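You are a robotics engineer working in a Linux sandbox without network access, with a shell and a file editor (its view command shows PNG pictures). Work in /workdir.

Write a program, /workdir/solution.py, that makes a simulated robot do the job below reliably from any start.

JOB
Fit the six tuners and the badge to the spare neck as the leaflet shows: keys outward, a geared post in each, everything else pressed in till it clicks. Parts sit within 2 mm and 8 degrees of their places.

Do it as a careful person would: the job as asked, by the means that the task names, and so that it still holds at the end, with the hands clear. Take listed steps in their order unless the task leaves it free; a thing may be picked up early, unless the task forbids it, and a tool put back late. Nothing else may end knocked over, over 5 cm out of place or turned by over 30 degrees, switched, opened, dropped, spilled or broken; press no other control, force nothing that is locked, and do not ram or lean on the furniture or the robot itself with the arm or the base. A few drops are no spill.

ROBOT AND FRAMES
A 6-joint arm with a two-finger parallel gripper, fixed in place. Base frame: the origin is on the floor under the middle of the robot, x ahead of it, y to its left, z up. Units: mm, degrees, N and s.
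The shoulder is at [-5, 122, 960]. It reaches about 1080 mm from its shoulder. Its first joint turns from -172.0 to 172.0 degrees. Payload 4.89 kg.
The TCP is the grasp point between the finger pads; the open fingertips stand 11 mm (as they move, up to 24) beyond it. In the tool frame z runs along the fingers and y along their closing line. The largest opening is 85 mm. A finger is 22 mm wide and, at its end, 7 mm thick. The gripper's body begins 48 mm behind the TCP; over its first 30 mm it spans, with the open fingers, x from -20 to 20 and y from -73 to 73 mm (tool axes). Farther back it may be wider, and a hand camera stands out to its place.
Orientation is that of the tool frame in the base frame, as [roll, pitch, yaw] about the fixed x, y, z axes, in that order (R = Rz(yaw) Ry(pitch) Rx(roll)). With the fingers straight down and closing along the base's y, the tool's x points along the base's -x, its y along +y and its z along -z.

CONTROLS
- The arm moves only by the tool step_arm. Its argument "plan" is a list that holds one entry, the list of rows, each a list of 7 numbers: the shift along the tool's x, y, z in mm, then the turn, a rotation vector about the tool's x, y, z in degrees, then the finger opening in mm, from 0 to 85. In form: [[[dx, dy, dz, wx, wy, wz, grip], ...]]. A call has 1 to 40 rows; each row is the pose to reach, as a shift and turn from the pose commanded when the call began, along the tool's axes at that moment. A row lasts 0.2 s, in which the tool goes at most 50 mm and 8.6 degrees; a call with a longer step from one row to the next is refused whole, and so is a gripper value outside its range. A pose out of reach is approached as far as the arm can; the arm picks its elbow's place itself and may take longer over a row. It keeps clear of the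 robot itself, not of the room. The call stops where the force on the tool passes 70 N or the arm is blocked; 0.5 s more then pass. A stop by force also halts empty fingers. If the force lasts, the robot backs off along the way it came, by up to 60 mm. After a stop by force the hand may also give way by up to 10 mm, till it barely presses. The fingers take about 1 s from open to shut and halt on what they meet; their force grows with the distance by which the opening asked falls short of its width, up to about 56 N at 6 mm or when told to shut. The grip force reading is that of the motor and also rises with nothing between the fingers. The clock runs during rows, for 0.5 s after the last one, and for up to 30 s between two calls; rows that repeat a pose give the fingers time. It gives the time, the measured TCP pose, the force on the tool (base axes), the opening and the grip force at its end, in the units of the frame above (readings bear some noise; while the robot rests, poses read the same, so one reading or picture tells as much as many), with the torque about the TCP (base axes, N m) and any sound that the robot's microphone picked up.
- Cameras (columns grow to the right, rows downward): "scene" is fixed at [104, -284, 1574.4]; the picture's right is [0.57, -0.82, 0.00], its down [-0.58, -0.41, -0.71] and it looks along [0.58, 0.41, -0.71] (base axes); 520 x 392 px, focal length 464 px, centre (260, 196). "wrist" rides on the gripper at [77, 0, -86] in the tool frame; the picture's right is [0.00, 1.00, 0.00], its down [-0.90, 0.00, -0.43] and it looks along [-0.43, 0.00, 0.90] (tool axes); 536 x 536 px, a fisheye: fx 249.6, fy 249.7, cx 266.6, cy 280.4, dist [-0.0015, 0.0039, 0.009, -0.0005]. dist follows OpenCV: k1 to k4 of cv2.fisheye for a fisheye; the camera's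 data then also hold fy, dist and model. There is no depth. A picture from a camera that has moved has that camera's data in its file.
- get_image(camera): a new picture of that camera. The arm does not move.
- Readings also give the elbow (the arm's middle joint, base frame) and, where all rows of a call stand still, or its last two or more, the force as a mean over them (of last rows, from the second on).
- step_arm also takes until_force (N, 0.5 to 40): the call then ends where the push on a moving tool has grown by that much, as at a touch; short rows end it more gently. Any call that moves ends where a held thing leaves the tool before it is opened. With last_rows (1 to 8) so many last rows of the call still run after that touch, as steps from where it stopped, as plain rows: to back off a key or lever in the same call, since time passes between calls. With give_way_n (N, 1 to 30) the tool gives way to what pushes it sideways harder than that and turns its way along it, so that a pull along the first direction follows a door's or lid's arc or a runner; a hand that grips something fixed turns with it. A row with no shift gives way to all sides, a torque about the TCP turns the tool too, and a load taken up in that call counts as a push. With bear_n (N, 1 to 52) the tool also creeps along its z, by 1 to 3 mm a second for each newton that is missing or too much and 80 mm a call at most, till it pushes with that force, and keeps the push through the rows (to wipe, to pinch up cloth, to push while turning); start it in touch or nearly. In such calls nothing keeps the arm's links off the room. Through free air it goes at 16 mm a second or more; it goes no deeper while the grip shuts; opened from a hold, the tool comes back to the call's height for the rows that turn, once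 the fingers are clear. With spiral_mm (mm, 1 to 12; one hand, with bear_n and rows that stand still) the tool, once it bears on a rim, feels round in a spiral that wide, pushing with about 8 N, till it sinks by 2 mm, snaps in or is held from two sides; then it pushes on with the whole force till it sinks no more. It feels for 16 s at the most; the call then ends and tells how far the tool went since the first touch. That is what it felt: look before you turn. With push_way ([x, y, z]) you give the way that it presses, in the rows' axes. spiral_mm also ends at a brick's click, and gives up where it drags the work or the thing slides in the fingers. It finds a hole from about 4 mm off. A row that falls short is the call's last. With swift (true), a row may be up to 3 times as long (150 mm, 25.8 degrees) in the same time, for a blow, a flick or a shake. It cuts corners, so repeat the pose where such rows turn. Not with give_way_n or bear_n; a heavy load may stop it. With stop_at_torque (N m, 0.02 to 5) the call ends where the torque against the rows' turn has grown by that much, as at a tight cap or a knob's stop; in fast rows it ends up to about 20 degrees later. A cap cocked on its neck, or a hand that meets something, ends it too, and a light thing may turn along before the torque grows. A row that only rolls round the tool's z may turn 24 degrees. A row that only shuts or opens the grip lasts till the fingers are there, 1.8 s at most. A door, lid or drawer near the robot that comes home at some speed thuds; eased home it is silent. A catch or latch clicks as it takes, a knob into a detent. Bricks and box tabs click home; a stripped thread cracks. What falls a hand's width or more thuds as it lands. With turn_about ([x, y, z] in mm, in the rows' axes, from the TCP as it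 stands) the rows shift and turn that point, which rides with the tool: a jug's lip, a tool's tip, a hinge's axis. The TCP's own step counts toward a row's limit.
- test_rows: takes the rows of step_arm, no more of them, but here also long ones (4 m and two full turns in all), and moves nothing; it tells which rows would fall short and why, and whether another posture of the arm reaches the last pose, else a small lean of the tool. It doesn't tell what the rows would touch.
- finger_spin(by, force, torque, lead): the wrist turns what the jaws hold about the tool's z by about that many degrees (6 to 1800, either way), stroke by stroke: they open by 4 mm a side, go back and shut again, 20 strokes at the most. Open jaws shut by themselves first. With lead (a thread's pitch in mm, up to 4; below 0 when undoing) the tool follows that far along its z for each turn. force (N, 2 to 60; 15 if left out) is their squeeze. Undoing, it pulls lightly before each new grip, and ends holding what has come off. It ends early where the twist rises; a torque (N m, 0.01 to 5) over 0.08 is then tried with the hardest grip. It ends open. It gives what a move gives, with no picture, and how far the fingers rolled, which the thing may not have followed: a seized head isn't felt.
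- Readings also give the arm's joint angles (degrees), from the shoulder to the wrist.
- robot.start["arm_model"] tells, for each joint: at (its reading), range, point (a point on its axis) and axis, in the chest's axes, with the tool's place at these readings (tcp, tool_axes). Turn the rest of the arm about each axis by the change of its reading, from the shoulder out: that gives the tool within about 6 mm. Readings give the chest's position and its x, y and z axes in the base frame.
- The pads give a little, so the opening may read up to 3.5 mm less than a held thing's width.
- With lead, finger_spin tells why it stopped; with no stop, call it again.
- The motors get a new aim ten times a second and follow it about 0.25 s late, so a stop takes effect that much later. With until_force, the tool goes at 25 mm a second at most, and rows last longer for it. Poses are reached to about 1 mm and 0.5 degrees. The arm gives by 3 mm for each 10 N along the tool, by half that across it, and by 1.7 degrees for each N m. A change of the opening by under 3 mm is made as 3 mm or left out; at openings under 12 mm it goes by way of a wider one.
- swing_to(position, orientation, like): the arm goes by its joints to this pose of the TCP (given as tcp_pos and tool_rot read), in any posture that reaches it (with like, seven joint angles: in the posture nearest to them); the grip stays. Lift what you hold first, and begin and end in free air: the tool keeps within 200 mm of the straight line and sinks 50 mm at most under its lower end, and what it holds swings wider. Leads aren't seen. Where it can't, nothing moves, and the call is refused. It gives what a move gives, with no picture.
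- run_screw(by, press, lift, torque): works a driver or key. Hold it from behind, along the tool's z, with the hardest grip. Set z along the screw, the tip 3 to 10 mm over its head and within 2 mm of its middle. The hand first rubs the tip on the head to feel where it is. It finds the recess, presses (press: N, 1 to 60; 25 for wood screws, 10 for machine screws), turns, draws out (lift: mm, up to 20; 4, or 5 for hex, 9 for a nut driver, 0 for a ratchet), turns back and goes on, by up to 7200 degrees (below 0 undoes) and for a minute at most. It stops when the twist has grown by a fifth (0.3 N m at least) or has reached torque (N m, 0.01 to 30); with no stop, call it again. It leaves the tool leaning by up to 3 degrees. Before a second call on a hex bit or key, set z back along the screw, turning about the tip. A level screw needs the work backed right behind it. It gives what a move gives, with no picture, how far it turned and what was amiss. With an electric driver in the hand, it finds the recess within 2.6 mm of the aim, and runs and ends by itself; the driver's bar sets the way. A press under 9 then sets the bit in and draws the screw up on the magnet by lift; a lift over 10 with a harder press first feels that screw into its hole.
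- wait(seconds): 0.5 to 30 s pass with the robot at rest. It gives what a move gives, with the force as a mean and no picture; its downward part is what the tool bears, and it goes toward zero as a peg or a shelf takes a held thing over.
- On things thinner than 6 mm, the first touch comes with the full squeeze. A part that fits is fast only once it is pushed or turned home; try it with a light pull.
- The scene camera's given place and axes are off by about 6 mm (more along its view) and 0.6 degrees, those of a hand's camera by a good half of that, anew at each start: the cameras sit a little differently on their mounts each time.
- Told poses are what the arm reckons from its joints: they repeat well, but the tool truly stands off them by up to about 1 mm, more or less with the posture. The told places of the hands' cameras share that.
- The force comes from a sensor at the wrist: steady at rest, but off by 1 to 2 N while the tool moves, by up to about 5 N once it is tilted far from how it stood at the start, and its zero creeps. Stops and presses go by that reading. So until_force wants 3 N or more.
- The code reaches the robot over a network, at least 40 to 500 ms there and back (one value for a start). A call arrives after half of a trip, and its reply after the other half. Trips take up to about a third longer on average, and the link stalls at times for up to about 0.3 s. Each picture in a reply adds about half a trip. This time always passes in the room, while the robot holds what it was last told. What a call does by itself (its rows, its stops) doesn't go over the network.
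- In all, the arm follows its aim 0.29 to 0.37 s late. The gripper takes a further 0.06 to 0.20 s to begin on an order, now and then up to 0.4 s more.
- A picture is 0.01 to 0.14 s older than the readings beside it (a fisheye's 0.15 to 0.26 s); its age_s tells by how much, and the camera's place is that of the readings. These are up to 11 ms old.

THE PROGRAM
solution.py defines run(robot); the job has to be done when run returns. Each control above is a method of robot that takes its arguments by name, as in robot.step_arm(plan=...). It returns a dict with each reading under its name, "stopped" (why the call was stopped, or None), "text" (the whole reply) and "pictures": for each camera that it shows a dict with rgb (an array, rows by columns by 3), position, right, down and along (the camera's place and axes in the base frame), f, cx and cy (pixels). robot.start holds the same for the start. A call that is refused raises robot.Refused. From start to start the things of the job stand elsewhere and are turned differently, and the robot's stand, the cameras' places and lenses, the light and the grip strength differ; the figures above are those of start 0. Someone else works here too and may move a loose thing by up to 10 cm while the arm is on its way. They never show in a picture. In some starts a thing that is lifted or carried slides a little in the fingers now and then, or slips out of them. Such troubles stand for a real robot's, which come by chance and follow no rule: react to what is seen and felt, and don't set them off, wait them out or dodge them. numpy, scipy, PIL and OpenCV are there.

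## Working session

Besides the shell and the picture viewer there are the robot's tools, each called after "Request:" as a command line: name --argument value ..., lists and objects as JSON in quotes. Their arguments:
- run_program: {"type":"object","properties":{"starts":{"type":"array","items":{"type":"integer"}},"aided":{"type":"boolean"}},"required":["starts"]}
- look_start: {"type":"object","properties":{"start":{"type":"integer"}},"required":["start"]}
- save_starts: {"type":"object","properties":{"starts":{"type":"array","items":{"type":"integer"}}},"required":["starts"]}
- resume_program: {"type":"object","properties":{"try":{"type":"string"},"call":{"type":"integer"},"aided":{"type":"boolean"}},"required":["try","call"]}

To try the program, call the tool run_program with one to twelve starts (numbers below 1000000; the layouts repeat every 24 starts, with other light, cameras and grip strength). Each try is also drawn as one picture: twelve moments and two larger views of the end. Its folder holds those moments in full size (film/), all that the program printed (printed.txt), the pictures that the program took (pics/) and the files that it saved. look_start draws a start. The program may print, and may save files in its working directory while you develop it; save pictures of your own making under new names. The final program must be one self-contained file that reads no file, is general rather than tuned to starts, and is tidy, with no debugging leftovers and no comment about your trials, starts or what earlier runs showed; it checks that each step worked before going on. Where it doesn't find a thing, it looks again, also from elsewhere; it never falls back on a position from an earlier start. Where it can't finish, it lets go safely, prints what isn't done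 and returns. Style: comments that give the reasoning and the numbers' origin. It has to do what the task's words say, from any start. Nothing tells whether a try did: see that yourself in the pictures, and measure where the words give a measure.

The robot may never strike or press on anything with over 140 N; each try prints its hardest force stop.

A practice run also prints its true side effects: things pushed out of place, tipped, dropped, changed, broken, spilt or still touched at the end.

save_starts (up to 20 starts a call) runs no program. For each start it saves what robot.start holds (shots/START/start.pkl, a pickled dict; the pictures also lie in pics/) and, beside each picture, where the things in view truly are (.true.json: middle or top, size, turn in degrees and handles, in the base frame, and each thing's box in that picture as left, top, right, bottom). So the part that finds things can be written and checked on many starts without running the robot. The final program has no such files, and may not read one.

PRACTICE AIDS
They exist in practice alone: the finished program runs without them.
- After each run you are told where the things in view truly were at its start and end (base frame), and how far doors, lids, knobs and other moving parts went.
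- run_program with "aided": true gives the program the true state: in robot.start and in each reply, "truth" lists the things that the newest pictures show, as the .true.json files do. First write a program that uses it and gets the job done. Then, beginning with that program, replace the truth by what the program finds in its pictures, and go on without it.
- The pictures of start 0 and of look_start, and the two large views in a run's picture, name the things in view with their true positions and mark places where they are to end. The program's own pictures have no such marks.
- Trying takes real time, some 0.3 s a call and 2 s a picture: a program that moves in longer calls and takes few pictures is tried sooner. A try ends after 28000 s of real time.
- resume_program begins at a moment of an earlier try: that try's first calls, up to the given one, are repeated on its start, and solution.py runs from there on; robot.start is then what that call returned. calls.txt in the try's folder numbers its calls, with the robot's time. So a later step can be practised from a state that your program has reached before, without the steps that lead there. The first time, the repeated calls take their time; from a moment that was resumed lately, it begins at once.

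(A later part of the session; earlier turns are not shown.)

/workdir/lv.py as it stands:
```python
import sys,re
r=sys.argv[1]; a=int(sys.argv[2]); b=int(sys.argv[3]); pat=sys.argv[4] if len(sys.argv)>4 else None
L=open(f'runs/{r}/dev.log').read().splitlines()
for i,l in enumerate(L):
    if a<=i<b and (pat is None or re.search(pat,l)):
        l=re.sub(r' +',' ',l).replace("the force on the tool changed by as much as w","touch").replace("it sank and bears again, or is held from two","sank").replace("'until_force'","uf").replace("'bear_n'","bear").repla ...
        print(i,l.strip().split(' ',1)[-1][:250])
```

```bash
cd /workdir && cp final_041.py solution.py && cat src/80_job.py && cat src/50_arm.py && cat dev.py
```

```text
# ---------------------------------------------------------------- the job

def locate(arm):
    """Find the neck and calibrate the hand's camera on it. Returns (the neck's frame, the views taken)."""
    def look_from(neck, eye, yaw=0, tilt=0):
        goal = neck @ tool_pose((0, 0, 0), yaw, tilt)
        goal[:3, 3] = carry(neck, eye) - goal[:3, :3] @ arm.mount[:3, 3]
        if not arm.linkage.solve(goal)[1]:
            return []
        stopped = arm.move(goal)
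        if stopped:
            raise Setback(stopped)
        return [arm.look()]

    # The neck's contrast is 0.45 or more; the red carpet reaches 0.25.
    contrast, neck = find_neck([View(picture) for picture in arm.robot.start["pictures"].values()])
    for along in (60, -40, 160):
        if contrast < 0.3:
            neck = flat_pose(*(arm.linkage.base + (700, along, 0))[:2], BENCH_HEIGHT)
        contrast, neck = find_neck(look_from(neck, (-120, along, 320)) or [arm.look()])
        if contrast < 0.3:
            continue
        views = []
        for yaw, tilt, height in ((0, 0, 210), (60, 22, 175), (75, 0, 195), (140, 0, 195), (0, -12, 220),
                                  (-140, 0, 195), (-75, 0, 195), (-60, 22, 175), (0, 25, 165)):
            views += look_from(neck, turn(EZ * yaw) @ (-45 - 1.5 * tilt, 0, height) - 15 * EY, yaw, tilt)
        holes = max((find_holes(neck, view, 60) for view in views[:3]), key=lambda found: found[0])[1]
        solution = calibrate(views, flat_pose(*holes[:3, 3], yaw_of(holes)), arm.mount)
        if solution:
            neck, arm.mount = solution
            return neck, views
    raise Setback("the neck was not found")


class Job:
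    def __init__(self, arm, neck):
        self.arm, self.bench = arm, Bench(neck)
        self.worker = Worker(arm, self.bench)
        self.planner = self.worker.planner
        # Each new search looks from another side, so that glare and shadows fall elsewhere.
        self.bearings = itertools.cycle((0, 100, -100))

    def sweep(self, points, bearing):
        """One view of each of these points of the bench that lies in the open, or of the holder that stands there."""
        return [view for point in points[self.bench.free(points)]
                for view in self.worker.look_at(point + EZ * self.bench.floors(point)[-1], 135, [bearing])]

    def survey(self, views=()):
        """Look the whole bench over, in rows close enough for every place to show in several views."""
        bench, views, ys, bearing = self.bench, list(views), np.arange(-330, 500, 135), next(self.bearings)
        for rows in ([(-65, ys[::-1]), (-195, ys), (65, ys[::-1])], [(180, ys)]):
            for x, row in rows:
                views += self.sweep(carry(bench.frame, lattice([x], row, [0])), bearing)
            # The last row passes near the leaflet, so that is looked for before it too.
            bench.find_fixtures(views)
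        bench.loose = []
        bench.find_parts(views, [kind for kind in KINDS if bench.vacant(kind)])
        bench.find_parts(views, [kind for kind in KINDS if bench.lacks(kind)], thorough=True)

    def search_for(self, thing):
        """Look for a part, lying any way, within 130 mm of where it was: it may have been moved by 100."""
        bench, kind = self.bench, thing.shape
        # One that left the fingers over its seat may well have fallen in.
        if any(self.finish(kind, seat) for seat in bench.vacant(kind)
               if np.linalg.norm((seat[:3, 3] - thing.frame[:3, 3])[:2]) < 15):
            return
        x, y, _ = bench.local(thing.middle)
        views = self.worker.look_at(carry(bench.frame, (x, y, 20)), 90, (-110, 110))
        views += self.sweep(carry(bench.frame, lattice([x - 70, x + 70], [y - 100, y, y + 100], [0])), 0)
        if bench.fixtures_stand(views):
            bench.find_parts(views, [kind], thing.middle, 130, thorough=True)
            bench.admit([bench.fit(thing, views)])
        else:
            self.survey(views)

    def inspect(self, thing):
        """Look closely from three sides. Returns the part as it really lies."""
        bench = self.bench
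        bench.tried.append(thing.middle)
        found = bench.identify(thing, self.worker.look_at(thing.top))
        bench.loose.remove(thing)
        if found:
            bench.loose = [other for other in bench.loose if not other.overlaps(found)] + [found]
            if not bench.tries(found):
                bench.tried.append(found.middle)
        if not found or found.shape is not thing.shape:
            # One that never was clear is not worth a search.
            if thing.score > CLEAR + 0.05:
                self.worker.lost.append(thing)
            raise Setback(f"there is no {thing.shape.name} where one was expected")
        return found

    def choose(self, kind):
        """The most promising loose part of this kind. One on or by the head comes first, as it is in the way."""
        bench = self.bench
        urgent = [thing for thing in bench.likely()
                  if HEAD_HOLES.distance(bench.local(thing.middle)) < 50 and bench.tries(thing) < 2]
        return max(bench.parts(kind), default=None, key=lambda thing: bench.promise(thing) + 0.5 * (thing in urgent))

    def plan(self, thing, seat, detour):
        """The plans to fit the part, and to move it to a better place, with the detour's cost added to that."""
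        planner = self.planner
        # In a tight corner, the outlines of the hand and the arm are drawn ever closer.
        for planner.slim in (0, 4, 8, 12):
            # A leaning disc's tilt is not known well enough to fit it; laid down, it falls flat.
            fitting = Plan() if seat is None or thing.askew else planner.fitting(thing, seat)
            # No move costs less than 6.
            moving = planner.setting_aside(thing, fitting.cost - detour) if fitting.cost - detour > 6 else Plan()
            if min(fitting.cost - detour, moving.cost) > 30:
                moving = min(moving, planner.dragging(thing), key=lambda plan: plan.cost)
            moving.cost += detour
            if min(fitting.cost, moving.cost) < np.inf:
                return fitting, moving
        raise Setback(f"there is no room to grip the {thing.shape.name}")

    def bring(self, thing, seat, detour):
        """Fit the part. If that is harder by more than the detour, or no seat is given, move it to a better place."""
        worker, planner = self.worker, self.planner
        fitting, moving = self.plan(thing, seat, detour)
        plan = moving if moving.cost < fitting.cost else fitting
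        planner.failed.append(plan.pick)
        if not plan.width:
            worker.drag(thing, plan)
            return
        worker.take(thing, plan)
        planner.failed.pop()
        if plan is moving:
            worker.set_aside(plan.target)
        else:
            self.seat_load(seat, plan.target)

    def seat_load(self, seat, target):
        """Put the part in the hand into its seat, and see it home."""
        worker, kind = self.worker, self.worker.load.shape
        # With 9 of its shaft's 36 mm in the bore, a post drops home by itself. A click is due 2 mm short of the seat.
        worker.insert(target, (27 if kind is POST else 3.5) - (target - seat)[2, 3])
        if kind is not POST and not self.arm.clicked:
            worker.press(30)  # what a grip can push without sliding
        thing = worker.let_go()
        worker.back_off()
        if not self.finish(kind, seat, overhead=True):
            worker.lost.append(thing)
            raise Setback(f"the {kind.name} is not in its seat")

    def finish(self, kind, seat, overhead=False):
        """If a part is in this seat, press it home where it still needs that. Returns whether it is then fitted."""
        bench, thing = self.bench, Thing(kind, seat, CLEAR)
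        if kind is POST or not self.arm.clicked:
            if not (overhead and bench.shows_seated(kind, seat, [self.arm.look()])
                    or bench.shows_seated(kind, seat, self.worker.look_at(thing.top))):
                return False
        if kind is not POST:
            # One that clicks while it is cocked pops out as the hand leaves, and takes another push.
            for _ in range(3):
                if not self.arm.clicked:
                    self.worker.tamp(thing)
            if not self.arm.clicked:
                bench.loose.append(thing)
                raise Setback(f"the {kind.name} does not click, and has to be set in anew")
        self.arm.clicked = False
        bench.fitted.append(thing)
        bench.loose = [other for other in bench.loose if not other.overlaps(thing)]
        return True

    def free_hand(self):
        """Get the hand to a safe height, and empty."""
        worker = self.worker
        worker.back_off()
        if worker.load:
            worker.set_aside(self.planner.laying_down(worker.load, worker.width))

    def persist(self, step, done, tries):
        """Repeat a step until it is done, recovering from setbacks. Returns whether it got done."""
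        for attempt in range(tries):
            try:
                self.free_hand()
                while self.worker.lost:
                    self.search_for(self.worker.lost.pop())
                if not done():
                    step(attempt)
                if done():
                    return True
            except Setback as setback:
                print(f"Setback: {setback}.")
        return False

    def clear_head(self):
        """Move away the parts that would be hard to grip under the fitted keys."""
        bench = self.bench
        tuners = [Thing(kind, seat) for kind in (TREBLE, BASS) for seat in bench.vacant(kind)]

        @functools.cache
        def covered(thing):
            if min(tuner.distance(np.r_[thing.middle[:2], tuner.middle[2]]) for tuner in tuners) > 35:
                return False
            # An easy grip costs about 8, and 5 more are worth the extra move.
            limit = min(self.planner.setting_aside(thing).cost, 8 + uprighting(thing.frame[2, 2])) + 5
            bench.fitted = tuners
            plan = self.planner.setting_aside(thing, limit)
            bench.fitted = []
            return plan.pick is None

        def step(_):
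            thing = min(filter(covered, bench.likely()), key=lambda thing: self.planner.setting_aside(thing).cost)
            self.bring(self.inspect(thing), None, 0)

        self.persist(step, lambda: not any(map(covered, bench.likely())), 10)

    def fit_one(self, kind):
        """Fill one more seat with a part of this kind."""
        bench, count = self.bench, len(self.bench.fitted)

        def step(attempt):
            # When tries keep failing, the part may lie somewhere else altogether, or have fallen into its seat.
            if not bench.parts(kind) or attempt % 4 == 3 and bench.lacks(kind):
                self.survey()
            thing = self.choose(kind)
            if thing and (attempt < 5 or attempt % 5):
                self.bring(self.inspect(thing), bench.vacant(kind)[0], 10 + 2 * attempt)
            elif not any(self.finish(kind, seat) for seat in bench.vacant(kind)) and not thing:
                raise Setback(f"no loose {kind.name} is to be seen")

        if not self.persist(step, lambda: len(bench.fitted) > count, 30):
            raise Setback(f"a {kind.name} could not be fitted")

    def go_over(self):
        """If a pop has not been made good, press the parts again until it is. A push on a cap reaches its tuner."""
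        due = sum(thing.shape is not POST for thing in self.bench.fitted)
        tops = itertools.cycle(thing for thing in self.bench.fitted if thing.shape in DISCS)
        if not self.persist(lambda _: self.worker.tamp(next(tops)), lambda: self.arm.clicks >= due, 14):
            raise Setback("a part has come loose and does not click again")

    def do(self, views):
        self.persist(lambda _: self.survey(views), lambda: self.bench.loose, 3)
        self.clear_head()
        for kind in KINDS:
            while self.bench.vacant(kind):
                self.fit_one(kind)
        self.go_over()

    def withdraw(self):
        """Lay down what the hand may still hold, and take it clear of the work."""
        self.worker.lost = []
        rest = self.bench.frame @ tool_pose((-40, 0, 190))
        self.persist(lambda _: self.worker.travel(rest),
                     lambda: np.linalg.norm((self.arm.tool - rest)[:3, 3]) < 10, 4)


def run(robot):
    arm = Arm(robot)
    try:
        neck, views = locate(arm)
    except Setback as setback:
        print(f"Nothing is fitted: {setback}.")
        return
    job = Job(arm, neck)
    try:
        job.do(views)
        print("All parts are fitted.")
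    except Setback as setback:
        undone = [f"{len(job.bench.vacant(kind))} x {kind.name}" for kind in KINDS if job.bench.vacant(kind)]
        print(f"Stopping: {setback}. Not fitted: {', '.join(undone) or 'that part'}.")
    finally:
        job.withdraw()


# ---------------------------------------------------------------- the arm

class Setback(Exception):
    """A step did not work out. The job goes on once the hand is free and has looked again."""


class Linkage:
    """Closed-form inverse kinematics, with the lengths read from the robot's own model."""

    def __init__(self, start):
        model = start["arm_model"]
        chest = pose(start["chest position"], np.array(start["chest axes"], float).T)
        turning = [i for i, axis in enumerate(model["axis"]) if np.any(axis)]
        base, shoulder, elbow, wrist1, wrist2, _ = carry(chest, np.array(model["point"])[turning])
        across = chest[:3, :3] @ model["axis"][turning[1]]
        tcp = carry(chest, model["tcp"])
        along = chest[:3, :3] @ model["tool_axes"][2]
        self.base = np.array([base[0], base[1], shoulder[2]])
        self.upper = np.linalg.norm(np.cross(elbow - shoulder, across))
        self.fore = np.linalg.norm(np.cross(wrist1 - elbow, across))
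        self.side = (wrist2 - base) @ across
        self.hand = (tcp - wrist2) @ along
        self.link = np.linalg.norm(tcp - self.hand * along - wrist2)
        self.limits = np.array(model["range"], float)[turning]

    def wrist(self, place, along):
        """The wrist's centre, the first joint's angle, and the shoulder's and fifth joint's axes."""
        centre = place - self.hand * along
        offset = centre - self.base
        first = np.arctan2(offset[..., 1], offset[..., 0]) - np.arcsin(
            np.clip(self.side / np.hypot(offset[..., 0], offset[..., 1]), -1, 1))
        across = np.stack([-np.sin(first), np.cos(first), 0 * first], -1)
        return centre, first, across, unit(np.cross(along, across))

    def solve(self, tools):
        """Joint angles (elbow up), whether they are in range, and points along the links."""
        x, along = tools[..., :3, 0], tools[..., :3, 2]
        centre, first, across, fifth = self.wrist(tools[..., :3, 3], along)
        out = np.cross(across, EZ)
        wrist2 = centre - self.link * fifth
        ahead, up = ((wrist2 - self.base) * out).sum(-1), wrist2[..., 2] - self.base[2]
        bend = np.arccos(np.clip((ahead ** 2 + up ** 2 - self.upper ** 2 - self.fore ** 2)
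                                 / (2 * self.upper * self.fore), -1, 1))
        lean = np.arctan2(ahead, up) - np.arctan2(self.fore * np.sin(bend),
                                                  self.upper + self.fore * np.cos(bend))
        fourth = lean + bend + np.arctan2(fifth[..., 2], (fifth * out).sum(-1))
        roll = np.arctan2((np.cross(x, fifth) * along).sum(-1), -(x * fifth).sum(-1))
        joints = np.degrees(np.stack(
            [first, lean, bend, fourth, np.radians(angle(along, across)), roll], -1))
        # Spare travel for corrections; a nearly straight elbow or wrist cannot follow them.
        fine = ((joints > self.limits[:, 0] + 6) & (joints < self.limits[:, 1] - 6)).all(-1)
        fine &= (joints[..., 2] > 16) & (abs(joints[..., 4] - 90) < 65)
        elbow = self.base + self.upper * (np.sin(lean)[..., None] * out + np.cos(lean)[..., None] * EZ)
        wrist1 = wrist2 - self.side * across
        links = np.stack([centre, centre - 35 * along, centre + 50 * along, wrist2, wrist2 - 35 * fifth,
                          wrist1, wrist1 - 25 * across]
                         + [wrist1 + (elbow - wrist1) * k for k in (0.2, 0.4, 0.6, 0.8, 1.0)], -2)
        return joints, fine, links

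    def path(self, start, goal, pace):
        """Poses along the straight line to goal, at most pace mm and 8 degrees apart.

        The last joint's angle is interpolated, so the hand never tries to turn through its stop.
        """
        rolls = [self.solve(tool)[0][5] for tool in (start, goal)]
        tilt = turn_of(swing(start[:3, 2], goal[:3, 2]))
        count = max(int(np.ceil(np.linalg.norm(goal[:3, 3] - start[:3, 3]) / pace)), 1)
        while True:
            share = np.arange(count + 1)[:, None] / count
            place = start[:3, 3] + share * (goal[:3, 3] - start[:3, 3])
            along = turn(share * tilt) @ start[:3, 2]
            fifth = self.wrist(place, along)[3]
            roll = np.radians(rolls[0] + share * (rolls[1] - rolls[0]))
            x = -fifth * np.cos(roll) - np.cross(along, fifth) * np.sin(roll)
            tools = pose(place, np.stack([x, np.cross(along, x), along], -1))
            steps = turn_of((inverse(tools[:-1]) @ tools[1:])[:, :3, :3])
            if np.linalg.norm(steps, axis=1).max() <= 8:
                return tools[1:]
            count += 1


class Arm:
    """The robot's controls in terms of base-frame poses."""

    def __init__(self, robot):
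        self.robot = robot
        self.linkage = Linkage(robot.start)
        self.reading = robot.start
        self.aim = self.tool
        self.opening = float(np.clip(self.width, 0, 85))
        self.mount = inverse(self.tool) @ told_camera(robot.start["pictures"]["wrist"])
        self.clicks = 0       # how many fits have been heard to click home, less those that have popped out again
        self.clicked = False  # whether the part that is being fitted is among them

    @property
    def tool(self):
        return pose(self.reading["tcp_pos"],
                    Rotation.from_euler("xyz", self.reading["tool_rot"], degrees=True).as_matrix())

    @property
    def width(self):
        return self.reading["grip_width"]

    def call(self, control, **arguments):
        """Use a control, and count what was heard meanwhile."""
        try:
            reply = control(**arguments)
        except self.robot.Refused as refusal:
            raise Setback(f"the robot refused: {refusal}") from refusal
        for sound in re.findall("snap|click|pop", "".join(re.findall("heard: .*", reply["text"]))):
            self.clicked = sound != "pop"
            self.clicks += 1 if self.clicked else -1
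        return reply

    def send(self, tools, **options):
        """One call through these poses. Returns why it stopped early, or None."""
        steps = inverse(self.aim) @ np.asarray(tools)
        rows = np.c_[steps[:, :3, 3], turn_of(steps[:, :3, :3]), np.full(len(steps), self.opening)]
        self.reading = self.call(self.robot.step_arm, plan=[rows.tolist()], **options)
        stopped = self.reading["stopped"]
        # Rows count from the commanded pose, which is not told. After a stop or a push it has to be taken from
        # the measured one; else drawing it half way there averages out the 0.5 mm of scatter.
        place = self.tool[:3, 3]
        if not (stopped or options) and np.linalg.norm(place - tools[-1][:3, 3]) < 2.5:
            place = (place + tools[-1][:3, 3]) / 2
        self.aim = pose(place, self.tool[:3, :3])
        return stopped

    def move(self, *goals, pace=40.0, **options):
        """Go through the goals on straight lines. Returns why it stopped early, or None."""
        tools, start = [], self.aim
        for goal in goals:
            tools.extend(self.linkage.path(start, goal, pace))
            start = goal
        # The arm lags by up to 0.37 s; with the repeated row it is at rest for a picture.
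        tools.append(tools[-1])
        while tools:
            # A rotation vector is only clear under half a turn.
            turns = np.linalg.norm(turn_of(self.aim[:3, :3].T @ np.array(tools)[:40, :3, :3]), axis=1)
            count = int(np.argmax(turns > 165)) or len(turns)
            stopped = self.send(tools[:count], **options)
            if stopped:
                return stopped
            tools = tools[count:]
        return None

    def grip(self, opening):
        self.opening = float(opening)
        return self.send([self.aim] * 2)

    def look(self):
        picture = self.call(self.robot.get_image, camera="wrist")["pictures"]["wrist"]
        return View(picture, self.tool @ self.mount, self.tool, self.width)


# ======== DEV ONLY
import pickle, time, traceback
_log = open('dev.log', 'w'); _pics = []; _t0 = time.time(); _S = {'neck': np.eye(4), 'depth': 0}
np.set_printoptions(precision=1, suppress=True, linewidth=200)
def _p(*a): print('%4.0f' % (time.time() - _t0), ' ' * _S['depth'], *a, file=_log, flush=True)
def _f(x):
    if isinstance(x, Thing):
        f = inverse(_S['neck']) @ x.frame
        return f"<{getattr(x.shape, 'name', '?')} {carry(f, x.shape.middle)} tilt {angle(f[:3, 2], EZ):.0f} key {np.degrees(np.arctan2(f[1, 1], f[0, 1])):.0f} s{x.score:.2f}>"
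    if isinstance(x, Plan):
        return f"<plan {x.cost:.1f} w{x.width}" + (f" tilt {angle(x.pick[:3, 2], -EZ):.0f}" if x.pick is not None else '') + '>'
    if isinstance(x, Kind): return x.name
    if isinstance(x, np.ndarray) and x.shape == (4, 4): return f"@{(inverse(_S['neck']) @ x)[:3, 3]}"
    if isinstance(x, np.ndarray) and x.shape == (3,): return f"{carry(inverse(_S['neck']), x)}"
    if isinstance(x, float): return '%.2f' % x
    if isinstance(x, (list, tuple, np.ndarray)): return f'[{len(x)}]'
    return str(x)[:40]
def _wrap(cls, name, before=True, after=True):
    fn = getattr(cls, name)
    def w(self, *a, **k):
        if before: _p('>' + name, *map(_f, a))
        _S['depth'] += 1
        try: r = fn(self, *a, **k)
        except Exception as e:
            _S['depth'] -= 1; _p('!' + name, repr(e)[:150]); raise
        _S['depth'] -= 1
        if after and r is not None: _p('<' + name, _f(r))
        return r
    setattr(cls, name, w)
for _n in 'survey search_for fit_one clear_head go_over withdraw'.split(): _wrap(Job, _n)
for _n in 'tamp drag'.split(): _wrap(Worker, _n)
for _n in 'inspect bring'.split(): _wrap(Job, _n, False)
_wrap(Worker, 'let_go', False); _wrap(Bench, 'fixtures_stand', False)
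_take = Worker.take
def _take2(self, thing, plan):
    _p('take', _f(plan), '->', _f(Thing(thing.shape, plan.target)))
    try: _take(self, thing, plan)
    finally:
        if not plan.on_wall: _p('   width', self.arm.width, 'of', plan.width)
Worker.take = _take2
def _dev():
    send, look, init, regard, find_parts = Arm.send, Arm.look, Job.__init__, Worker.regard_load, Bench.find_parts
    def send_(self, tools, **o):
        r = send(self, tools, **o); d = self.reading; _S['calls'] = _S.get('calls', 0) + 1
        if 'bear_n' in o or r or 'heard' in d['text']:
            extra = [l for l in d['text'].splitlines() if l.startswith('heard')]
            _p(f"send#{_S['calls']} t{d['time_s']}", {k: v for k, v in o.items() if k != 'push_way'}, _f(self.tool), 'off', self.tool[:3, 3] - tools[-1][:3, 3], 'tilt %.0f' % angle(self.tool[:3, 2], -EZ), 'F', d.get('mean force', d['force']), 'w', d['grip_width'], extra, (r or '').split(': ', 1)[-1][:45])
        return r
    def look_(self):
        r = self.call(self.robot.get_image, camera='wrist'); pic = r['pictures']['wrist']; _S['calls'] = _S.get('calls', 0) + 1
        _S['truth'] = r.get('truth'); v = View(pic, self.tool @ self.mount, self.tool, self.width); v.index = len(_pics)
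        small = {k: x for k, x in pic.items() if k != 'rgb'}; cv2.imwrite(f'w{len(_pics):03d}.png', np.asarray(pic['rgb'])[..., 2::-1])
        _pics.append((small, self.tool, self.width, r.get('truth')))
        return v
    def init_(self, arm, neck):
        _S['neck'] = neck; _S['job'] = self; _p('neck', neck[:3, 3], yaw_of(neck), 'mount', arm.mount[:3, 3]); init(self, arm, neck)
    def regard_(self, *A):
        a = self.load; regard(self, *A); b = self.load; d = inverse(a.frame) @ b.frame
        _S.setdefault('held', []).append((len(_pics) - 1, KINDS.index(a.shape), a.frame, b.frame))
        tr = [t for t in _S['truth'] or [] if np.linalg.norm(t['centre'] - carry(self.arm.tool, b.middle)) < 15]
        _p(f'regard pic{len(_pics) - 1} moved', b.middle - a.middle, a.frame[:3, :3] @ turn_of(d[:3, :3]), 'lean %.0f' % angle(b.frame[:3, 2], -EZ),
           *[f"truth-est {self.arm.tool[:3, :3].T @ (t['centre'] - carry(self.arm.tool, b.middle))} tilt {t.get('tilt')} vs {angle((self.arm.tool @ b.frame)[:3, 2], EZ):.0f}" for t in tr])
    def find_parts_(self, *a, **k):
        find_parts(self, *a, **k)
        for kind in a[1]: _p('found', *[_f(t).replace(kind.name, kind.name[:2]) for t in self.loose if t.shape is kind], k or '')
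    Arm.send, Arm.look, Job.__init__, Worker.regard_load, Bench.find_parts = send_, look_, init_, regard_, find_parts_
    seated = Bench.shows_seated
    def seated_(self, kind, seat, views):
        r = seated(self, kind, seat, views); _S.setdefault('seated', []).append(([v.index for v in views], KINDS.index(kind), seat, r)); _p('seated', [v.index for v in views], r); return r
    Bench.shows_seated = seated_
    global refine
    refine0 = refine
    def refine_(shape, frame, views, *a, **k):
        r = refine0(shape, frame, views, *a, **k)
        import sys
        if sys._getframe(1).f_code.co_name == 'approach':
            _p(f'lastlook pic{views[0].index} s{r[0]:.2f} moved', carry(r[1], shape.middle) - carry(frame, shape.middle), turn_of(r[1][:3, :3] @ frame[:3, :3].T))
            _S.setdefault('last', []).append((views[0].index, KINDS.index(shape), frame, r[1]))
        return r
    refine = refine_
_dev()
_run = run
def run(robot):
    try: _run(robot)
    except Exception: traceback.print_exc(file=_log); print(traceback.format_exc()[-400:])
    _p('end'); j = _S.get('job')
    pickle.dump(dict(pics=_pics, neck=_S['neck'], mount=j and j.arm.mount, held=_S.get('held'), seated=_S.get('seated'), last=_S.get('last'),
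                     fixtures=j and [(list(Bench.USUAL).index(k), t.frame) for k, t in j.bench.fixtures.items()]), open('dev.pkl', 'wb'))
```

```bash
cd /workdir && wc -l runs/042_start283/dev.log runs/042_start278/dev.log runs/042_start285/dev.log && ls runs/042_start283 && cat runs/042_start283/printed.txt | tail -20; python lv.py 042_start283 0 5000 'pop|click|Setback|setback' | head -100
```

```text
  206 runs/042_start283/dev.log
  428 runs/042_start278/dev.log
  255 runs/042_start285/dev.log
  889 total
calls.txt
dev.log
dev.pkl
film
film.png
pics
printed.txt
solution.py
w000.png
w001.png
w002.png
w003.png
w004.png
w005.png
w006.png
w007.png
w008.png
w009.png
w010.png
w011.png
w012.png
w013.png
w014.png
w015.png
w016.png
w017.png
w018.png
w019.png
w020.png
w021.png
w022.png
w023.png
w024.png
w025.png
w026.png
w027.png
w028.png
w029.png
w030.png
w031.png
w032.png
w033.png
w034.png
w035.png
w036.png
w037.png
w038.png
w039.png
w040.png
w041.png
w042.png
w043.png
w044.png
w045.png
w046.png
w047.png
w048.png
w049.png
w050.png
w051.png
w052.png
w053.png
w054.png
w055.png
w056.png
w057.png
w058.png
w059.png
w060.png
w061.png
w062.png
w063.png
w064.png
w065.png
w066.png
w067.png
w068.png
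w069.png
w070.png
w071.png
w072.png
w073.png
w074.png
w075.png
w076.png
w077.png
w078.png
w079.png
w080.png
w081.png
w082.png
w083.png
w084.png
w085.png
w086.png
w087.png
w088.png
w089.png
w090.png
w091.png
w092.png
w093.png
w094.png
w095.png
w096.png
w097.png
w098.png
w099.png
w100.png
w101.png
w102.png
w103.png
w104.png
w105.png
w106.png
w107.png
w108.png
w109.png
w110.png
w111.png
w112.png
w113.png
w114.png
w115.png
w116.png
w117.png
w118.png
w119.png
w120.png
w121.png
w122.png
w123.png
w124.png
w125.png
w126.png
w127.png
w128.png
w129.png
w130.png
w131.png
w132.png
w133.png
w134.png
w135.png
w136.png
w137.png
w138.png
w139.png
w140.png
w141.png
w142.png
Stopping: a part has come loose and does not click again. Not fitted: that part.
136 send#432 t1223.1 {} @[21. 47.5 82.9] off [-0.3 0.1 0.9] tilt 1 F [0.24, -0.39, 0.66] w 30.8 ['heard: pop']
203 !go_over ('a part has come loose and does not click again')
```

```bash
cd /workdir && python lv.py 042_start283 0 206 | cut -c1-200
```

```text
0 neck [714.8 199.6 740.4] -0.2057268394795901 mount [74.7 6.3 -89.5]
1 >survey [9]
2 found <tr [-59.3 311.7 11.7] tilt 47 key 14 s0.63> <tr [-237.7 68.6 9.8] tilt 22 key 99 s0.62> <tr [-253.2 254.8 12.2] tilt 46 key -72 s0.55>
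3 found <ba [66. 43.5 11.6] tilt 45 key 111 s0.66> <ba [-79.4 240.4 12.3] tilt 47 key 100 s0.62> <ba [-172.7 220.9 22.2] tilt 2 key -180 s0.61>
4 found <po [47.4 100.1 22.6] tilt 0 key 90 s0.62> <po [-81.8 119.4 22.8] tilt 0 key 90 s0.56> <po [98.1 -141.2 22.3] tilt 1 key 90 s0.48> <po [-63.6 -94.9 22.1] tilt 1 key 90 s0.46> <po [86.1 -291.6 
5 found <ca [10. -226.7 22.3] tilt 0 key 90 s0.69> <ca [-118.7 -226.9 22.5] tilt 0 key 90 s0.68> <ca [52.9 -226.7 22.5] tilt 0 key 90 s0.68> <ca [-32.9 -226.9 22.7] tilt 0 key 90 s0.67> <ca [-75.9 -22
6 found <ba [-131.4 -9.1 6.1] tilt 0 key 90 s0.68>
7 >clear_head
8 <inspect <bass [65.7 43.7 11.8] tilt 46 key 111 s0.63>
9 take <plan 7.7 w18 tilt 12> -> <bass [-127.5 430.9 11.7] tilt 20 key -57 s0.00>
10 lastlook pic37 s0.62 moved [-0.1 -0.1 -0.] [-0. 0. 0.2]
11 <let_go <bass [-127.9 430.6 12.1] tilt 20 key -57 s0.63>
12 >fit_one treble
13 <inspect <treble [-59.3 311.5 11.9] tilt 47 key 14 s0.68>
14 take <plan 9.4 w18 tilt 28> -> <treble [38.9 -47.5 51.5] tilt 0 key 0 s0.00>
15 lastlook pic41 s0.67 moved [0.4 0. 0.] [0. 0. -0.7]
16 regard pic42 moved [0.1 -0. 0.] [0.1 -2.3 -0.3] lean 22 truth-est [-0.3 0.1 -0.3] tilt 1 vs 2
17 send#105 t274.0 {uf: 5} @[21.7 -39.8 91.6] off [-0.1 -0.5 9.8] tilt 22 F [0.6, -0.9, 1.4] w 18.0 touch
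18 send#106 t279.1 {bear: 10, sp: 3} @[21.8 -39.4 82.5] off [0.1 0.4 -9.1] tilt 22 F [-0.69, -0.88, 7.99] w 18.0 sank
19 send#107 t281.0 {bear: 30} @[21.9 -39.3 82.1] off [0.1 0.1 -0.4] tilt 22 F [-5.1, -1.96, 23.01] w 18.0
20 <let_go <treble [39.2 -47.5 51.9] tilt 0 key 0 s0.68>
21 seated [43] True
22 >tamp <treble [38.9 -47.5 51.5] tilt 0 key 0 s0.30>
23 send#115 t297.7 {bear: 52} @[21.8 -43.8 87.3] off [-0.1 0.3 -1.7] tilt 1 F [-10.4, -0.85, 41.59] w 0.0 ['heard: snap']
24 >fit_one treble
25 <inspect <treble [-237.7 68.3 9.2] tilt 22 key 99 s0.58>
26 take <plan 8.0 w18 tilt 22> -> <treble [38.9 -3.4 51.5] tilt 0 key 0 s0.00>
27 lastlook pic47 s0.68 moved [0.3 0.1 -0.] [-0. -0. -0.4]
28 regard pic48 moved [0.1 0.2 -0.] [0. -0.2 -2.6] lean 0 truth-est [0.5 0.1 -0.4] tilt 0 vs 1
29 send#135 t366.5 {uf: 5} @[21.6 7.5 79.3] off [0. -0.2 0.9] tilt 0 F [0.1, -0.1, 0.6] w 18.0 touch
30 send#136 t368.4 {bear: 30} @[21.7 7.6 78.9] off [0.1 0.1 -0.4] tilt 0 F [-6.1, -0.44, 22.38] w 18.0
31 <let_go <treble [39.1 -3.6 52.1] tilt 0 key 0 s0.58>
32 seated [49] True
33 >tamp <treble [38.9 -3.4 51.5] tilt 0 key 0 s0.30>
34 send#143 t380.8 {uf: 5} @[22.2 0. 89.] off [0.2 0. 1.1] tilt 0 F [0.4, 0.1, 1.4] w 0.0 touch
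35 send#144 t383.6 {bear: 52} @[21.8 -0.3 87.5] off [-0.4 -0.3 -1.5] tilt 0 F [-10.41, -1.8, 40.33] w 0.0 ['heard: snap']
36 >fit_one treble
37 <inspect <treble [-253.2 254.4 11.7] tilt 47 key -72 s0.57>
38 take <plan 8.3 w18 tilt 47> -> <treble [38.9 40.7 51.5] tilt 0 key 0 s0.00>
39 lastlook pic53 s0.58 moved [-0. -0.1 -0.] [-0. -0. 1.4]
40 regard pic54 moved [-0.2 0. 0.1] [-0. -1.4 0.5] lean 1 truth-est [0.2 0.3 0.4] tilt 1 vs 1
41 send#163 t442.1 {uf: 5} @[23.1 52.2 88.6] off [1.5 0.6 10.3] tilt 1 F [0.4, 0.1, 1.6] w 18.0 touch
42 send#164 t446.9 {bear: 10, sp: 3} @[21.8 51.9 79.6] off [-1.3 -0.3 -9.] tilt 2 F [-0.69, -0.71, 7.49] w 18.0 sank
43 send#165 t448.8 {bear: 30} @[21.9 52. 79.2] off [0.1 0.1 -0.4] tilt 2 F [-5.46, -1.26, 22.41] w 18.0
44 <let_go <treble [39.3 40.8 52.5] tilt 1 key 0 s0.57>
45 seated [55] True
46 >tamp <treble [38.9 40.7 51.5] tilt 0 key 0 s0.30>
47 send#173 t464.3 {bear: 52} @[21.5 44.6 87.4] off [-0.3 0. -1.4] tilt 0 F [-12.2, -1.28, 41.18] w 0.0 ['heard: snap']
48 >fit_one bass
49 <inspect <bass [-125.6 435.8 11.8] tilt 47 key -55 s0.53>
50 take <plan 13.7 w18 tilt 12> -> <bass [-38.9 -47.4 51.5] tilt 0 key 180 s0.00>
51 lastlook pic59 s0.59 moved [-0.5 -0.4 0.] [-0. -0. -1.]
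52 regard pic60 moved [0.7 -0.1 0.2] [0.5 0.6 -0.6] lean 39 truth-est [-0.5 -0.2 0.3] tilt 1 vs 0
53 send#193 t525.5 {uf: 5} @[-22.8 -38. 90.3] off [-1.2 -0.5 10.1] tilt 39 F [0.9, -1.6, 1.8] w 18.0 touch
54 send#194 t529.3 {bear: 10, sp: 3} @[-21.4 -37.1 81.6] off [1.4 0.8 -8.7] tilt 40 F [-0.83, -2.29, 8.04] w 18.0 sank
55 send#195 t531.2 {bear: 30} @[-21.5 -37. 80.2] off [-0.1 0.1 -1.4] tilt 40 F [-5.67, -4.12, 22.42] w 18.0 ['heard: snap']
56 <let_go <bass [-38.5 -47.4 51.4] tilt 1 key 180 s0.53>
57 >fit_one bass
58 <inspect <bass [-79.4 240.1 11.9] tilt 46 key 100 s0.66>
59 take <plan 9.1 w18 tilt 36> -> <bass [-38.9 -3.3 51.5] tilt 0 key 180 s0.00>
60 lastlook pic64 s0.64 moved [-0.1 0.2 0.] [0. 0. -0.2]
61 regard pic65 moved [-0.2 0. 0.] [-0.1 -2.6 0.6] lean 13 truth-est [-0.3 -0.5 -0.1] tilt 1 vs 3
62 send#217 t599.4 {bear: 30} @[-21.6 8.8 80.4] off [-0.1 -0.3 -1.9] tilt 14 F [-5.65, -2.03, 23.19] w 18.0 ['heard: snap']
63 <let_go <bass [-38.8 -3.9 51.6] tilt 1 key 180 s0.66>
64 >fit_one bass
65 <inspect <bass [-172.7 220.8 21.9] tilt 2 key -180 s0.63>
66 take <plan 6.1 w18 tilt 2> -> <bass [-38.9 40.8 51.5] tilt 0 key 180 s0.00>
67 lastlook pic69 s0.61 moved [0. 0.2 -0.] [0. -0. -0.3]
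68 regard pic70 moved [-0.3 0. -0.] [-0. -1.8 0.8] lean 2 truth-est [0.1 0. 0.7] tilt 0 vs 2
69 send#238 t670.3 {uf: 5} @[-21.8 52.8 88.6] off [0.3 0.2 9.1] tilt 2 F [0.3, -0.6, 0.6] w 18.0 touch
70 send#239 t672.9 {bear: 10, sp: 3} @[-22.2 52.2 79.3] off [-0.4 -0.6 -9.3] tilt 2 F [-1.31, -0.84, 6.11] w 18.0 ['heard: snap'] sank
71 <let_go <bass [-39.1 40.3 51.4] tilt 0 key -180 s0.63>
72 >fit_one post
73 <inspect <post [46.9 99.7 22.5] tilt 1 key 90 s0.61>
74 take <plan 7.0 w13 tilt 1> -> <post [22. -44. 51.7] tilt 0 key 165 s0.00>
75 lastlook pic74 s0.54 moved [0.4 0.2 -0.] [0. 0. -0.]
76 regard pic75 moved [-0.3 -0. -0.1] [-0. 0.1 0.] lean 0 truth-est [0.1 0.1 0.6] tilt 1 vs 0
77 <let_go <post [22.2 -43.9 51.4] tilt 0 key 165 s0.61>
78 seated [76] True
79 >fit_one post
80 <inspect <post [-63.4 -95.4 22.5] tilt 0 key 90 s0.54>
81 take <plan 6.8 w13 tilt 0> -> <post [22. 0. 51.7] tilt 0 key 150 s0.00>
82 lastlook pic80 s0.59 moved [0.1 0.2 -0.] [0. 0. -0.1]
83 regard pic81 moved [-0.3 0. -0.1] [-0. -0. -0.] lean 0 truth-est [0.4 0.2 1.1] tilt 1 vs 0
84 <let_go <post [22.2 0.3 51.4] tilt 0 key 150 s0.54>
85 seated [82] True
86 >fit_one post
87 <inspect <post [-71.3 -59.4 22.4] tilt 2 key 90 s0.48>
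88 take <plan 9.0 w13 tilt 2> -> <post [22. 44.1 51.7] tilt 0 key -150 s0.00>
89 lastlook pic86 s0.49 moved [-0.1 0.3 -0.] [0. 0. 0.1]
90 regard pic87 moved [-0.3 -0. -0.1] [0. 0. 0.] lean 0 truth-est [0.5 -0.5 0.3] tilt 1 vs 0
91 <let_go <post [22.2 44.4 52.] tilt 0 key -150 s0.48>
92 seated [88] True
93 >fit_one post
94 <inspect <post [-81.5 118.6 22.8] tilt 1 key 90 s0.58>
95 take <plan 6.5 w13 tilt 1> -> <post [-21.9 -44.1 51.7] tilt 0 key 75 s0.00>
96 lastlook pic92 s0.55 moved [-0.1 0.3 -0.] [-0. 0. -0.]
97 regard pic93 moved [-0.1 0. -0.2] [-0. -0.1 0.] lean 0 truth-est [-0.1 -0. 1.] tilt 1 vs 0
98 <let_go <post [-21.7 -44. 51.7] tilt 0 key 75 s0.58>
99 seated [94] True
100 >fit_one post
101 <inspect <post [98.5 -140.7 22.8] tilt 1 key 90 s0.53>
102 take <plan 6.7 w13 tilt 1> -> <post [-22. 0. 51.7] tilt 0 key 135 s0.00>
103 lastlook pic98 s0.50 moved [0.5 0.1 -0.] [-0. -0. -0.]
104 regard pic99 moved [0.2 0. 0.] [-0. 0.2 -0.1] lean 0 truth-est [0.4 -0.4 1.1] tilt 1 vs 0
105 <let_go <post [-22.3 0.5 51.8] tilt 0 key 135 s0.53>
106 seated [100] True
107 >fit_one post
108 <inspect <post [86.5 -291.6 22.6] tilt 1 key 90 s0.49>
109 take <plan 7.1 w13 tilt 1> -> <post [-22. 44.1 51.7] tilt 0 key -150 s0.00>
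110 lastlook pic104 s0.33 moved [0.1 0.1 -0.] [-0. 0. 0.1]
111 regard pic105 moved [-0.3 0. -0.2] [-0. 0.1 -0.1] lean 0 truth-est [0.9 -0.4 0.6] tilt 0 vs 0
112 <let_go <post [-22. 44.4 52.] tilt 0 key -150 s0.49>
113 seated [106] True
114 >fit_one cap
115 <inspect <cap [10.2 -227. 22.2] tilt 0 key 90 s0.61>
116 take <plan 8.4 w22 tilt 0> -> <cap [22. -44.1 62.9] tilt 0 key 60 s0.00>
117 lastlook pic110 s0.53 moved [0. 0.1 0.] [0. 0. -0.]
118 regard pic111 moved [-0.3 0. -0.2] [-0. -0. 0.] lean 0
119 send#386 t1086.5 {bear: 30} @[22.1 -43.8 82.6] off [0.3 -0.6 -1.3] tilt 0 F [-5.02, -0.98, 22.14] w 21.6 ['heard: snap']
120 <let_go <cap [22.3 -44. 62.4] tilt 0 key 60 s0.61>
121 >fit_one cap
122 <inspect <cap [-118.9 -227.2 22.] tilt 0 key 90 s0.63>
123 take <plan 8.4 w22 tilt 0> -> <cap [22. -0. 62.9] tilt 0 key 75 s0.00>
124 lastlook pic115 s0.50 moved [-0.1 0.2 0.] [0. 0. 0.]
125 regard pic116 moved [-0.1 0. -0.1] [-0. -0. 0.] lean 0 truth-est [-0. -0.3 -0.7] tilt 1 vs 0
126 send#407 t1146.8 {uf: 5} @[22.3 -1.3 87.8] off [0.1 -0.6 4.4] tilt 1 F [0.4, -0.4, 0.8] w 22.4 touch
127 send#408 t1156.2 {bear: 10, sp: 3} @[22.4 0.5 84.2] off [0.1 1.8 -3.6] tilt 1 F [-0.07, -0.23, 8.24] w 22.4 sank
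128 send#409 t1158.1 {bear: 30} @[22.1 0.1 82.7] off [-0.3 -0.4 -1.5] tilt 2 F [-6.4, -1.96, 21.47] w 22.4 ['heard: snap']
129 <let_go <cap [22. 0.3 62.2] tilt 1 key 74 s0.63>
130 >fit_one cap
131 <inspect <cap [53.2 -226.8 22.3] tilt 0 key 90 s0.63>
132 take <plan 8.1 w22 tilt 0> -> <cap [22. 44.1 62.9] tilt 0 key 90 s0.00>
133 lastlook pic120 s0.52 moved [0.1 0. 0.] [0. 0. 0.]
134 regard pic121 moved [-0.1 -0. -0.1] [0. -0.1 -0.] lean 0
135 send#431 t1220.5 {bear: 30} @[21.3 47.4 82.] off [0.5 0.2 -0.3] tilt 1 F [-5.06, -1.42, 22.08] w 21.6
136 send#432 t1223.1 {} @[21. 47.5 82.9] off [-0.3 0.1 0.9] tilt 1 F [0.24, -0.39, 0.66] w 30.8 ['heard: pop']
137 <let_go <cap [22.5 44. 63.3] tilt 1 key 90 s0.63>
138 seated [122] True
139 >tamp <cap [22. 44.1 62.9] tilt 0 key 90 s0.30>
140 send#438 t1233.1 {uf: 5} @[21.7 43.9 92.3] off [-0.3 -0.2 1.2] tilt 0 F [0.0, 0.2, 0.4] w 0.0 touch
141 send#439 t1236.0 {bear: 52} @[21.9 44.1 91.] off [0.2 0.2 -1.3] tilt 1 F [-11.02, -1.78, 39.93] w 0.0
142 send#440 t1238.0 {} @[21.8 44. 95.7] off [0.3 0.1 -25.3] tilt 0 F [0.06, -0.46, 0.17] w 0.0 ['heard: snap']
143 >fit_one cap
144 <inspect <cap [-32.8 -226.9 22.2] tilt 0 key 90 s0.63>
145 take <plan 8.5 w22 tilt 0> -> <cap [-22. -44.1 62.9] tilt 0 key 45 s0.00>
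146 lastlook pic126 s0.49 moved [-0. 0.1 -0.] [0. 0. -0.]
147 regard pic127 moved [-0.2 -0. 0.] [0. 0. -0.] lean 0 truth-est [0.1 -0.7 -0.5] tilt 0 vs 0
148 send#459 t1296.5 {uf: 5} @[-22.2 -43.9 83.8] off [-0.1 0.3 0.8] tilt 0 F [0.1, -0.4, 1.4] w 22.4 touch
149 send#460 t1298.4 {bear: 30} @[-21.8 -43.6 82.3] off [0.4 0.3 -1.5] tilt 0 F [-5.45, -0.76, 22.29] w 22.4 ['heard: snap']
150 <let_go <cap [-21.6 -43.5 62.2] tilt 0 key 45 s0.63>
151 >fit_one cap
152 <inspect <cap [-75.8 -226.9 22.2] tilt 0 key 90 s0.65>
153 take <plan 8.2 w22 tilt 0> -> <cap [-22. -0. 62.9] tilt 0 key 75 s0.00>
154 lastlook pic131 s0.47 moved [0.2 -0.3 -0.] [0. 0. 0.]
155 regard pic132 moved [-0.4 -0. -0.1] [0. -0. -0.] lean 0 truth-est [0.1 -0.6 -0.] tilt 0 vs 0
156 send#482 t1358.7 {bear: 30} @[-22.1 3.8 83.4] off [-0.5 -0.1 -1.5] tilt 0 F [-6.67, -1.13, 22.86] w 21.6 ['heard: snap']
157 <let_go <cap [-22. -0.1 62.4] tilt 0 key 75 s0.65>
158 >fit_one cap
159 <inspect <cap [-161.9 -227.2 21.9] tilt 0 key 90 s0.62>
160 take <plan 8.3 w22 tilt 0> -> <cap [-22. 44.1 62.9] tilt 0 key 75 s0.00>
161 lastlook pic136 s0.53 moved [-0.1 0. 0.] [0. 0. -0.]
162 regard pic137 moved [-0. -0. -0.2] [0. -0.2 -0.] lean 0 truth-est [-0. -0. -0.6] tilt 1 vs 1
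163 send#502 t1415.3 {uf: 5} @[-21. 48. 87.4] off [1. -0.2 4.] tilt 1 F [0.2, -0.6, 0.9] w 21.6 touch
164 send#503 t1432.8 {bear: 10, sp: 3} @[-22.6 48.5 83.6] off [-1.6 0.6 -3.8] tilt 1 F [-0.06, -1.39, 8.16] w 21.6
165 send#504 t1434.6 {bear: 30} @[-22. 48.6 82.2] off [0.6 0. -1.4] tilt 1 F [-2.62, -3.8, 23.78] w 21.6 ['heard: snap']
166 <let_go <cap [-22. 44.3 61.7] tilt 0 key 75 s0.62>
167 >fit_one badge
168 <inspect <badge [-131.4 -9.4 5.8] tilt 0 key 90 s0.66>
169 take <plan 7.8 w22 tilt 0> -> <badge [-0. -83.1 51.3] tilt 0 key 90 s0.00>
170 lastlook pic141 s0.60 moved [0. -0.2 -0.] [0. 0. 0.]
171 regard pic142 moved [-0.5 0. -0.1] [-0. 0.1 0.] lean 0
172 send#526 t1493.2 {bear: 30} @[0.5 -83.7 74.5] off [0.1 -0.3 -2.7] tilt 0 F [-5.16, -0.89, 20.29] w 22.0 ['heard: snap']
173 <let_go <badge [0.3 -82.9 48.3] tilt 0 key 90 s0.66>
174 >go_over
175 >tamp <cap [22. -44.1 62.9] tilt 0 key 90 s0.30>
176 send#533 t1508.0 {bear: 52} @[21.7 -44.4 90.3] off [-0.1 0. -0.9] tilt 0 F [-11.07, -1.75, 40.63] w 0.0
177 >tamp <cap [22. 0. 62.9] tilt 0 key 90 s0.30>
178 send#539 t1520.0 {bear: 52} @[22.3 0.1 90.2] off [-0.4 0.1 -0.8] tilt 0 F [-10.94, -1.82, 40.27] w 0.0
179 >tamp <cap [22. 44.1 62.9] tilt 0 key 90 s0.30>
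180 send#545 t1532.0 {bear: 52} @[21.5 44.1 91.3] off [-0.1 -0.1 -0.6] tilt 1 F [-13.16, -2.17, 40.77] w 0.0
181 >tamp <cap [-22. -44.1 62.9] tilt 0 key 90 s0.30>
182 send#551 t1544.3 {bear: 52} @[-21.7 -44.2 90.1] off [-0.3 0.2 -1.2] tilt 0 F [-11.53, -1.33, 40.87] w 0.0
183 >tamp <cap [-22. 0. 62.9] tilt 0 key 90 s0.30>
184 send#557 t1556.4 {bear: 52} @[-22. -0. 90.2] off [0.1 0.2 -1.] tilt 1 F [-11.47, -2.51, 40.36] w 0.0
185 >tamp <cap [-22. 44.1 62.9] tilt 0 key 90 s0.30>
186 send#563 t1568.5 {bear: 52} @[-22.2 44.3 90.3] off [0. 0.1 -0.9] tilt 0 F [-11.33, -2.95, 40.42] w 0.0
187 >tamp <badge [-0. -83.1 48.8] tilt 0 key 90 s0.30>
188 send#569 t1582.3 {bear: 52} @[-0. -83.1 78.8] off [-0.1 0.1 -1.3] tilt 0 F [-11.27, -0.86, 41.04] w 0.0
189 >tamp <cap [22. -44.1 62.9] tilt 0 key 90 s0.30>
190 send#575 t1594.4 {bear: 52} @[21.5 -44.5 90.3] off [-0.1 0. -0.9] tilt 0 F [-11.07, -1.66, 40.32] w 0.0
191 >tamp <cap [22. 0. 62.9] tilt 0 key 90 s0.30>
192 send#581 t1606.4 {bear: 52} @[22.8 0.1 90.1] off [0.2 -0.1 -1.3] tilt 0 F [-10.76, -2.0, 40.43] w 0.0
193 >tamp <cap [22. 44.1 62.9] tilt 0 key 90 s0.30>
194 send#587 t1618.5 {bear: 52} @[21.5 44. 91.4] off [-0.1 0. -0.7] tilt 0 F [-10.78, -3.23, 40.86] w 0.0
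195 >tamp <cap [-22. -44.1 62.9] tilt 0 key 90 s0.30>
196 send#593 t1630.7 {bear: 52} @[-21.7 -44.1 90.1] off [-0.1 0.1 -0.7] tilt 0 F [-11.73, -1.44, 41.06] w 0.0
197 >tamp <cap [-22. 0. 62.9] tilt 0 key 90 s0.30>
198 send#599 t1642.8 {bear: 52} @[-22. 0.3 90.2] off [-0.1 0. -1.4] tilt 1 F [-11.33, -2.07, 40.79] w 0.0
199 >tamp <cap [-22. 44.1 62.9] tilt 0 key 90 s0.30>
200 send#605 t1654.9 {bear: 52} @[-22.4 44. 90.4] off [-0.3 0. -0.4] tilt 1 F [-10.21, -2.73, 40.65] w 0.0
201 >tamp <badge [-0. -83.1 48.8] tilt 0 key 90 s0.30>
202 send#611 t1668.5 {bear: 52} @[0.3 -83.1 78.8] off [0.1 0. -0.8] tilt 0 F [-11.1, -1.0, 41.04] w 0.0
203 !go_over ('a part has come loose and does not click again')
204 >withdraw
205 end
```

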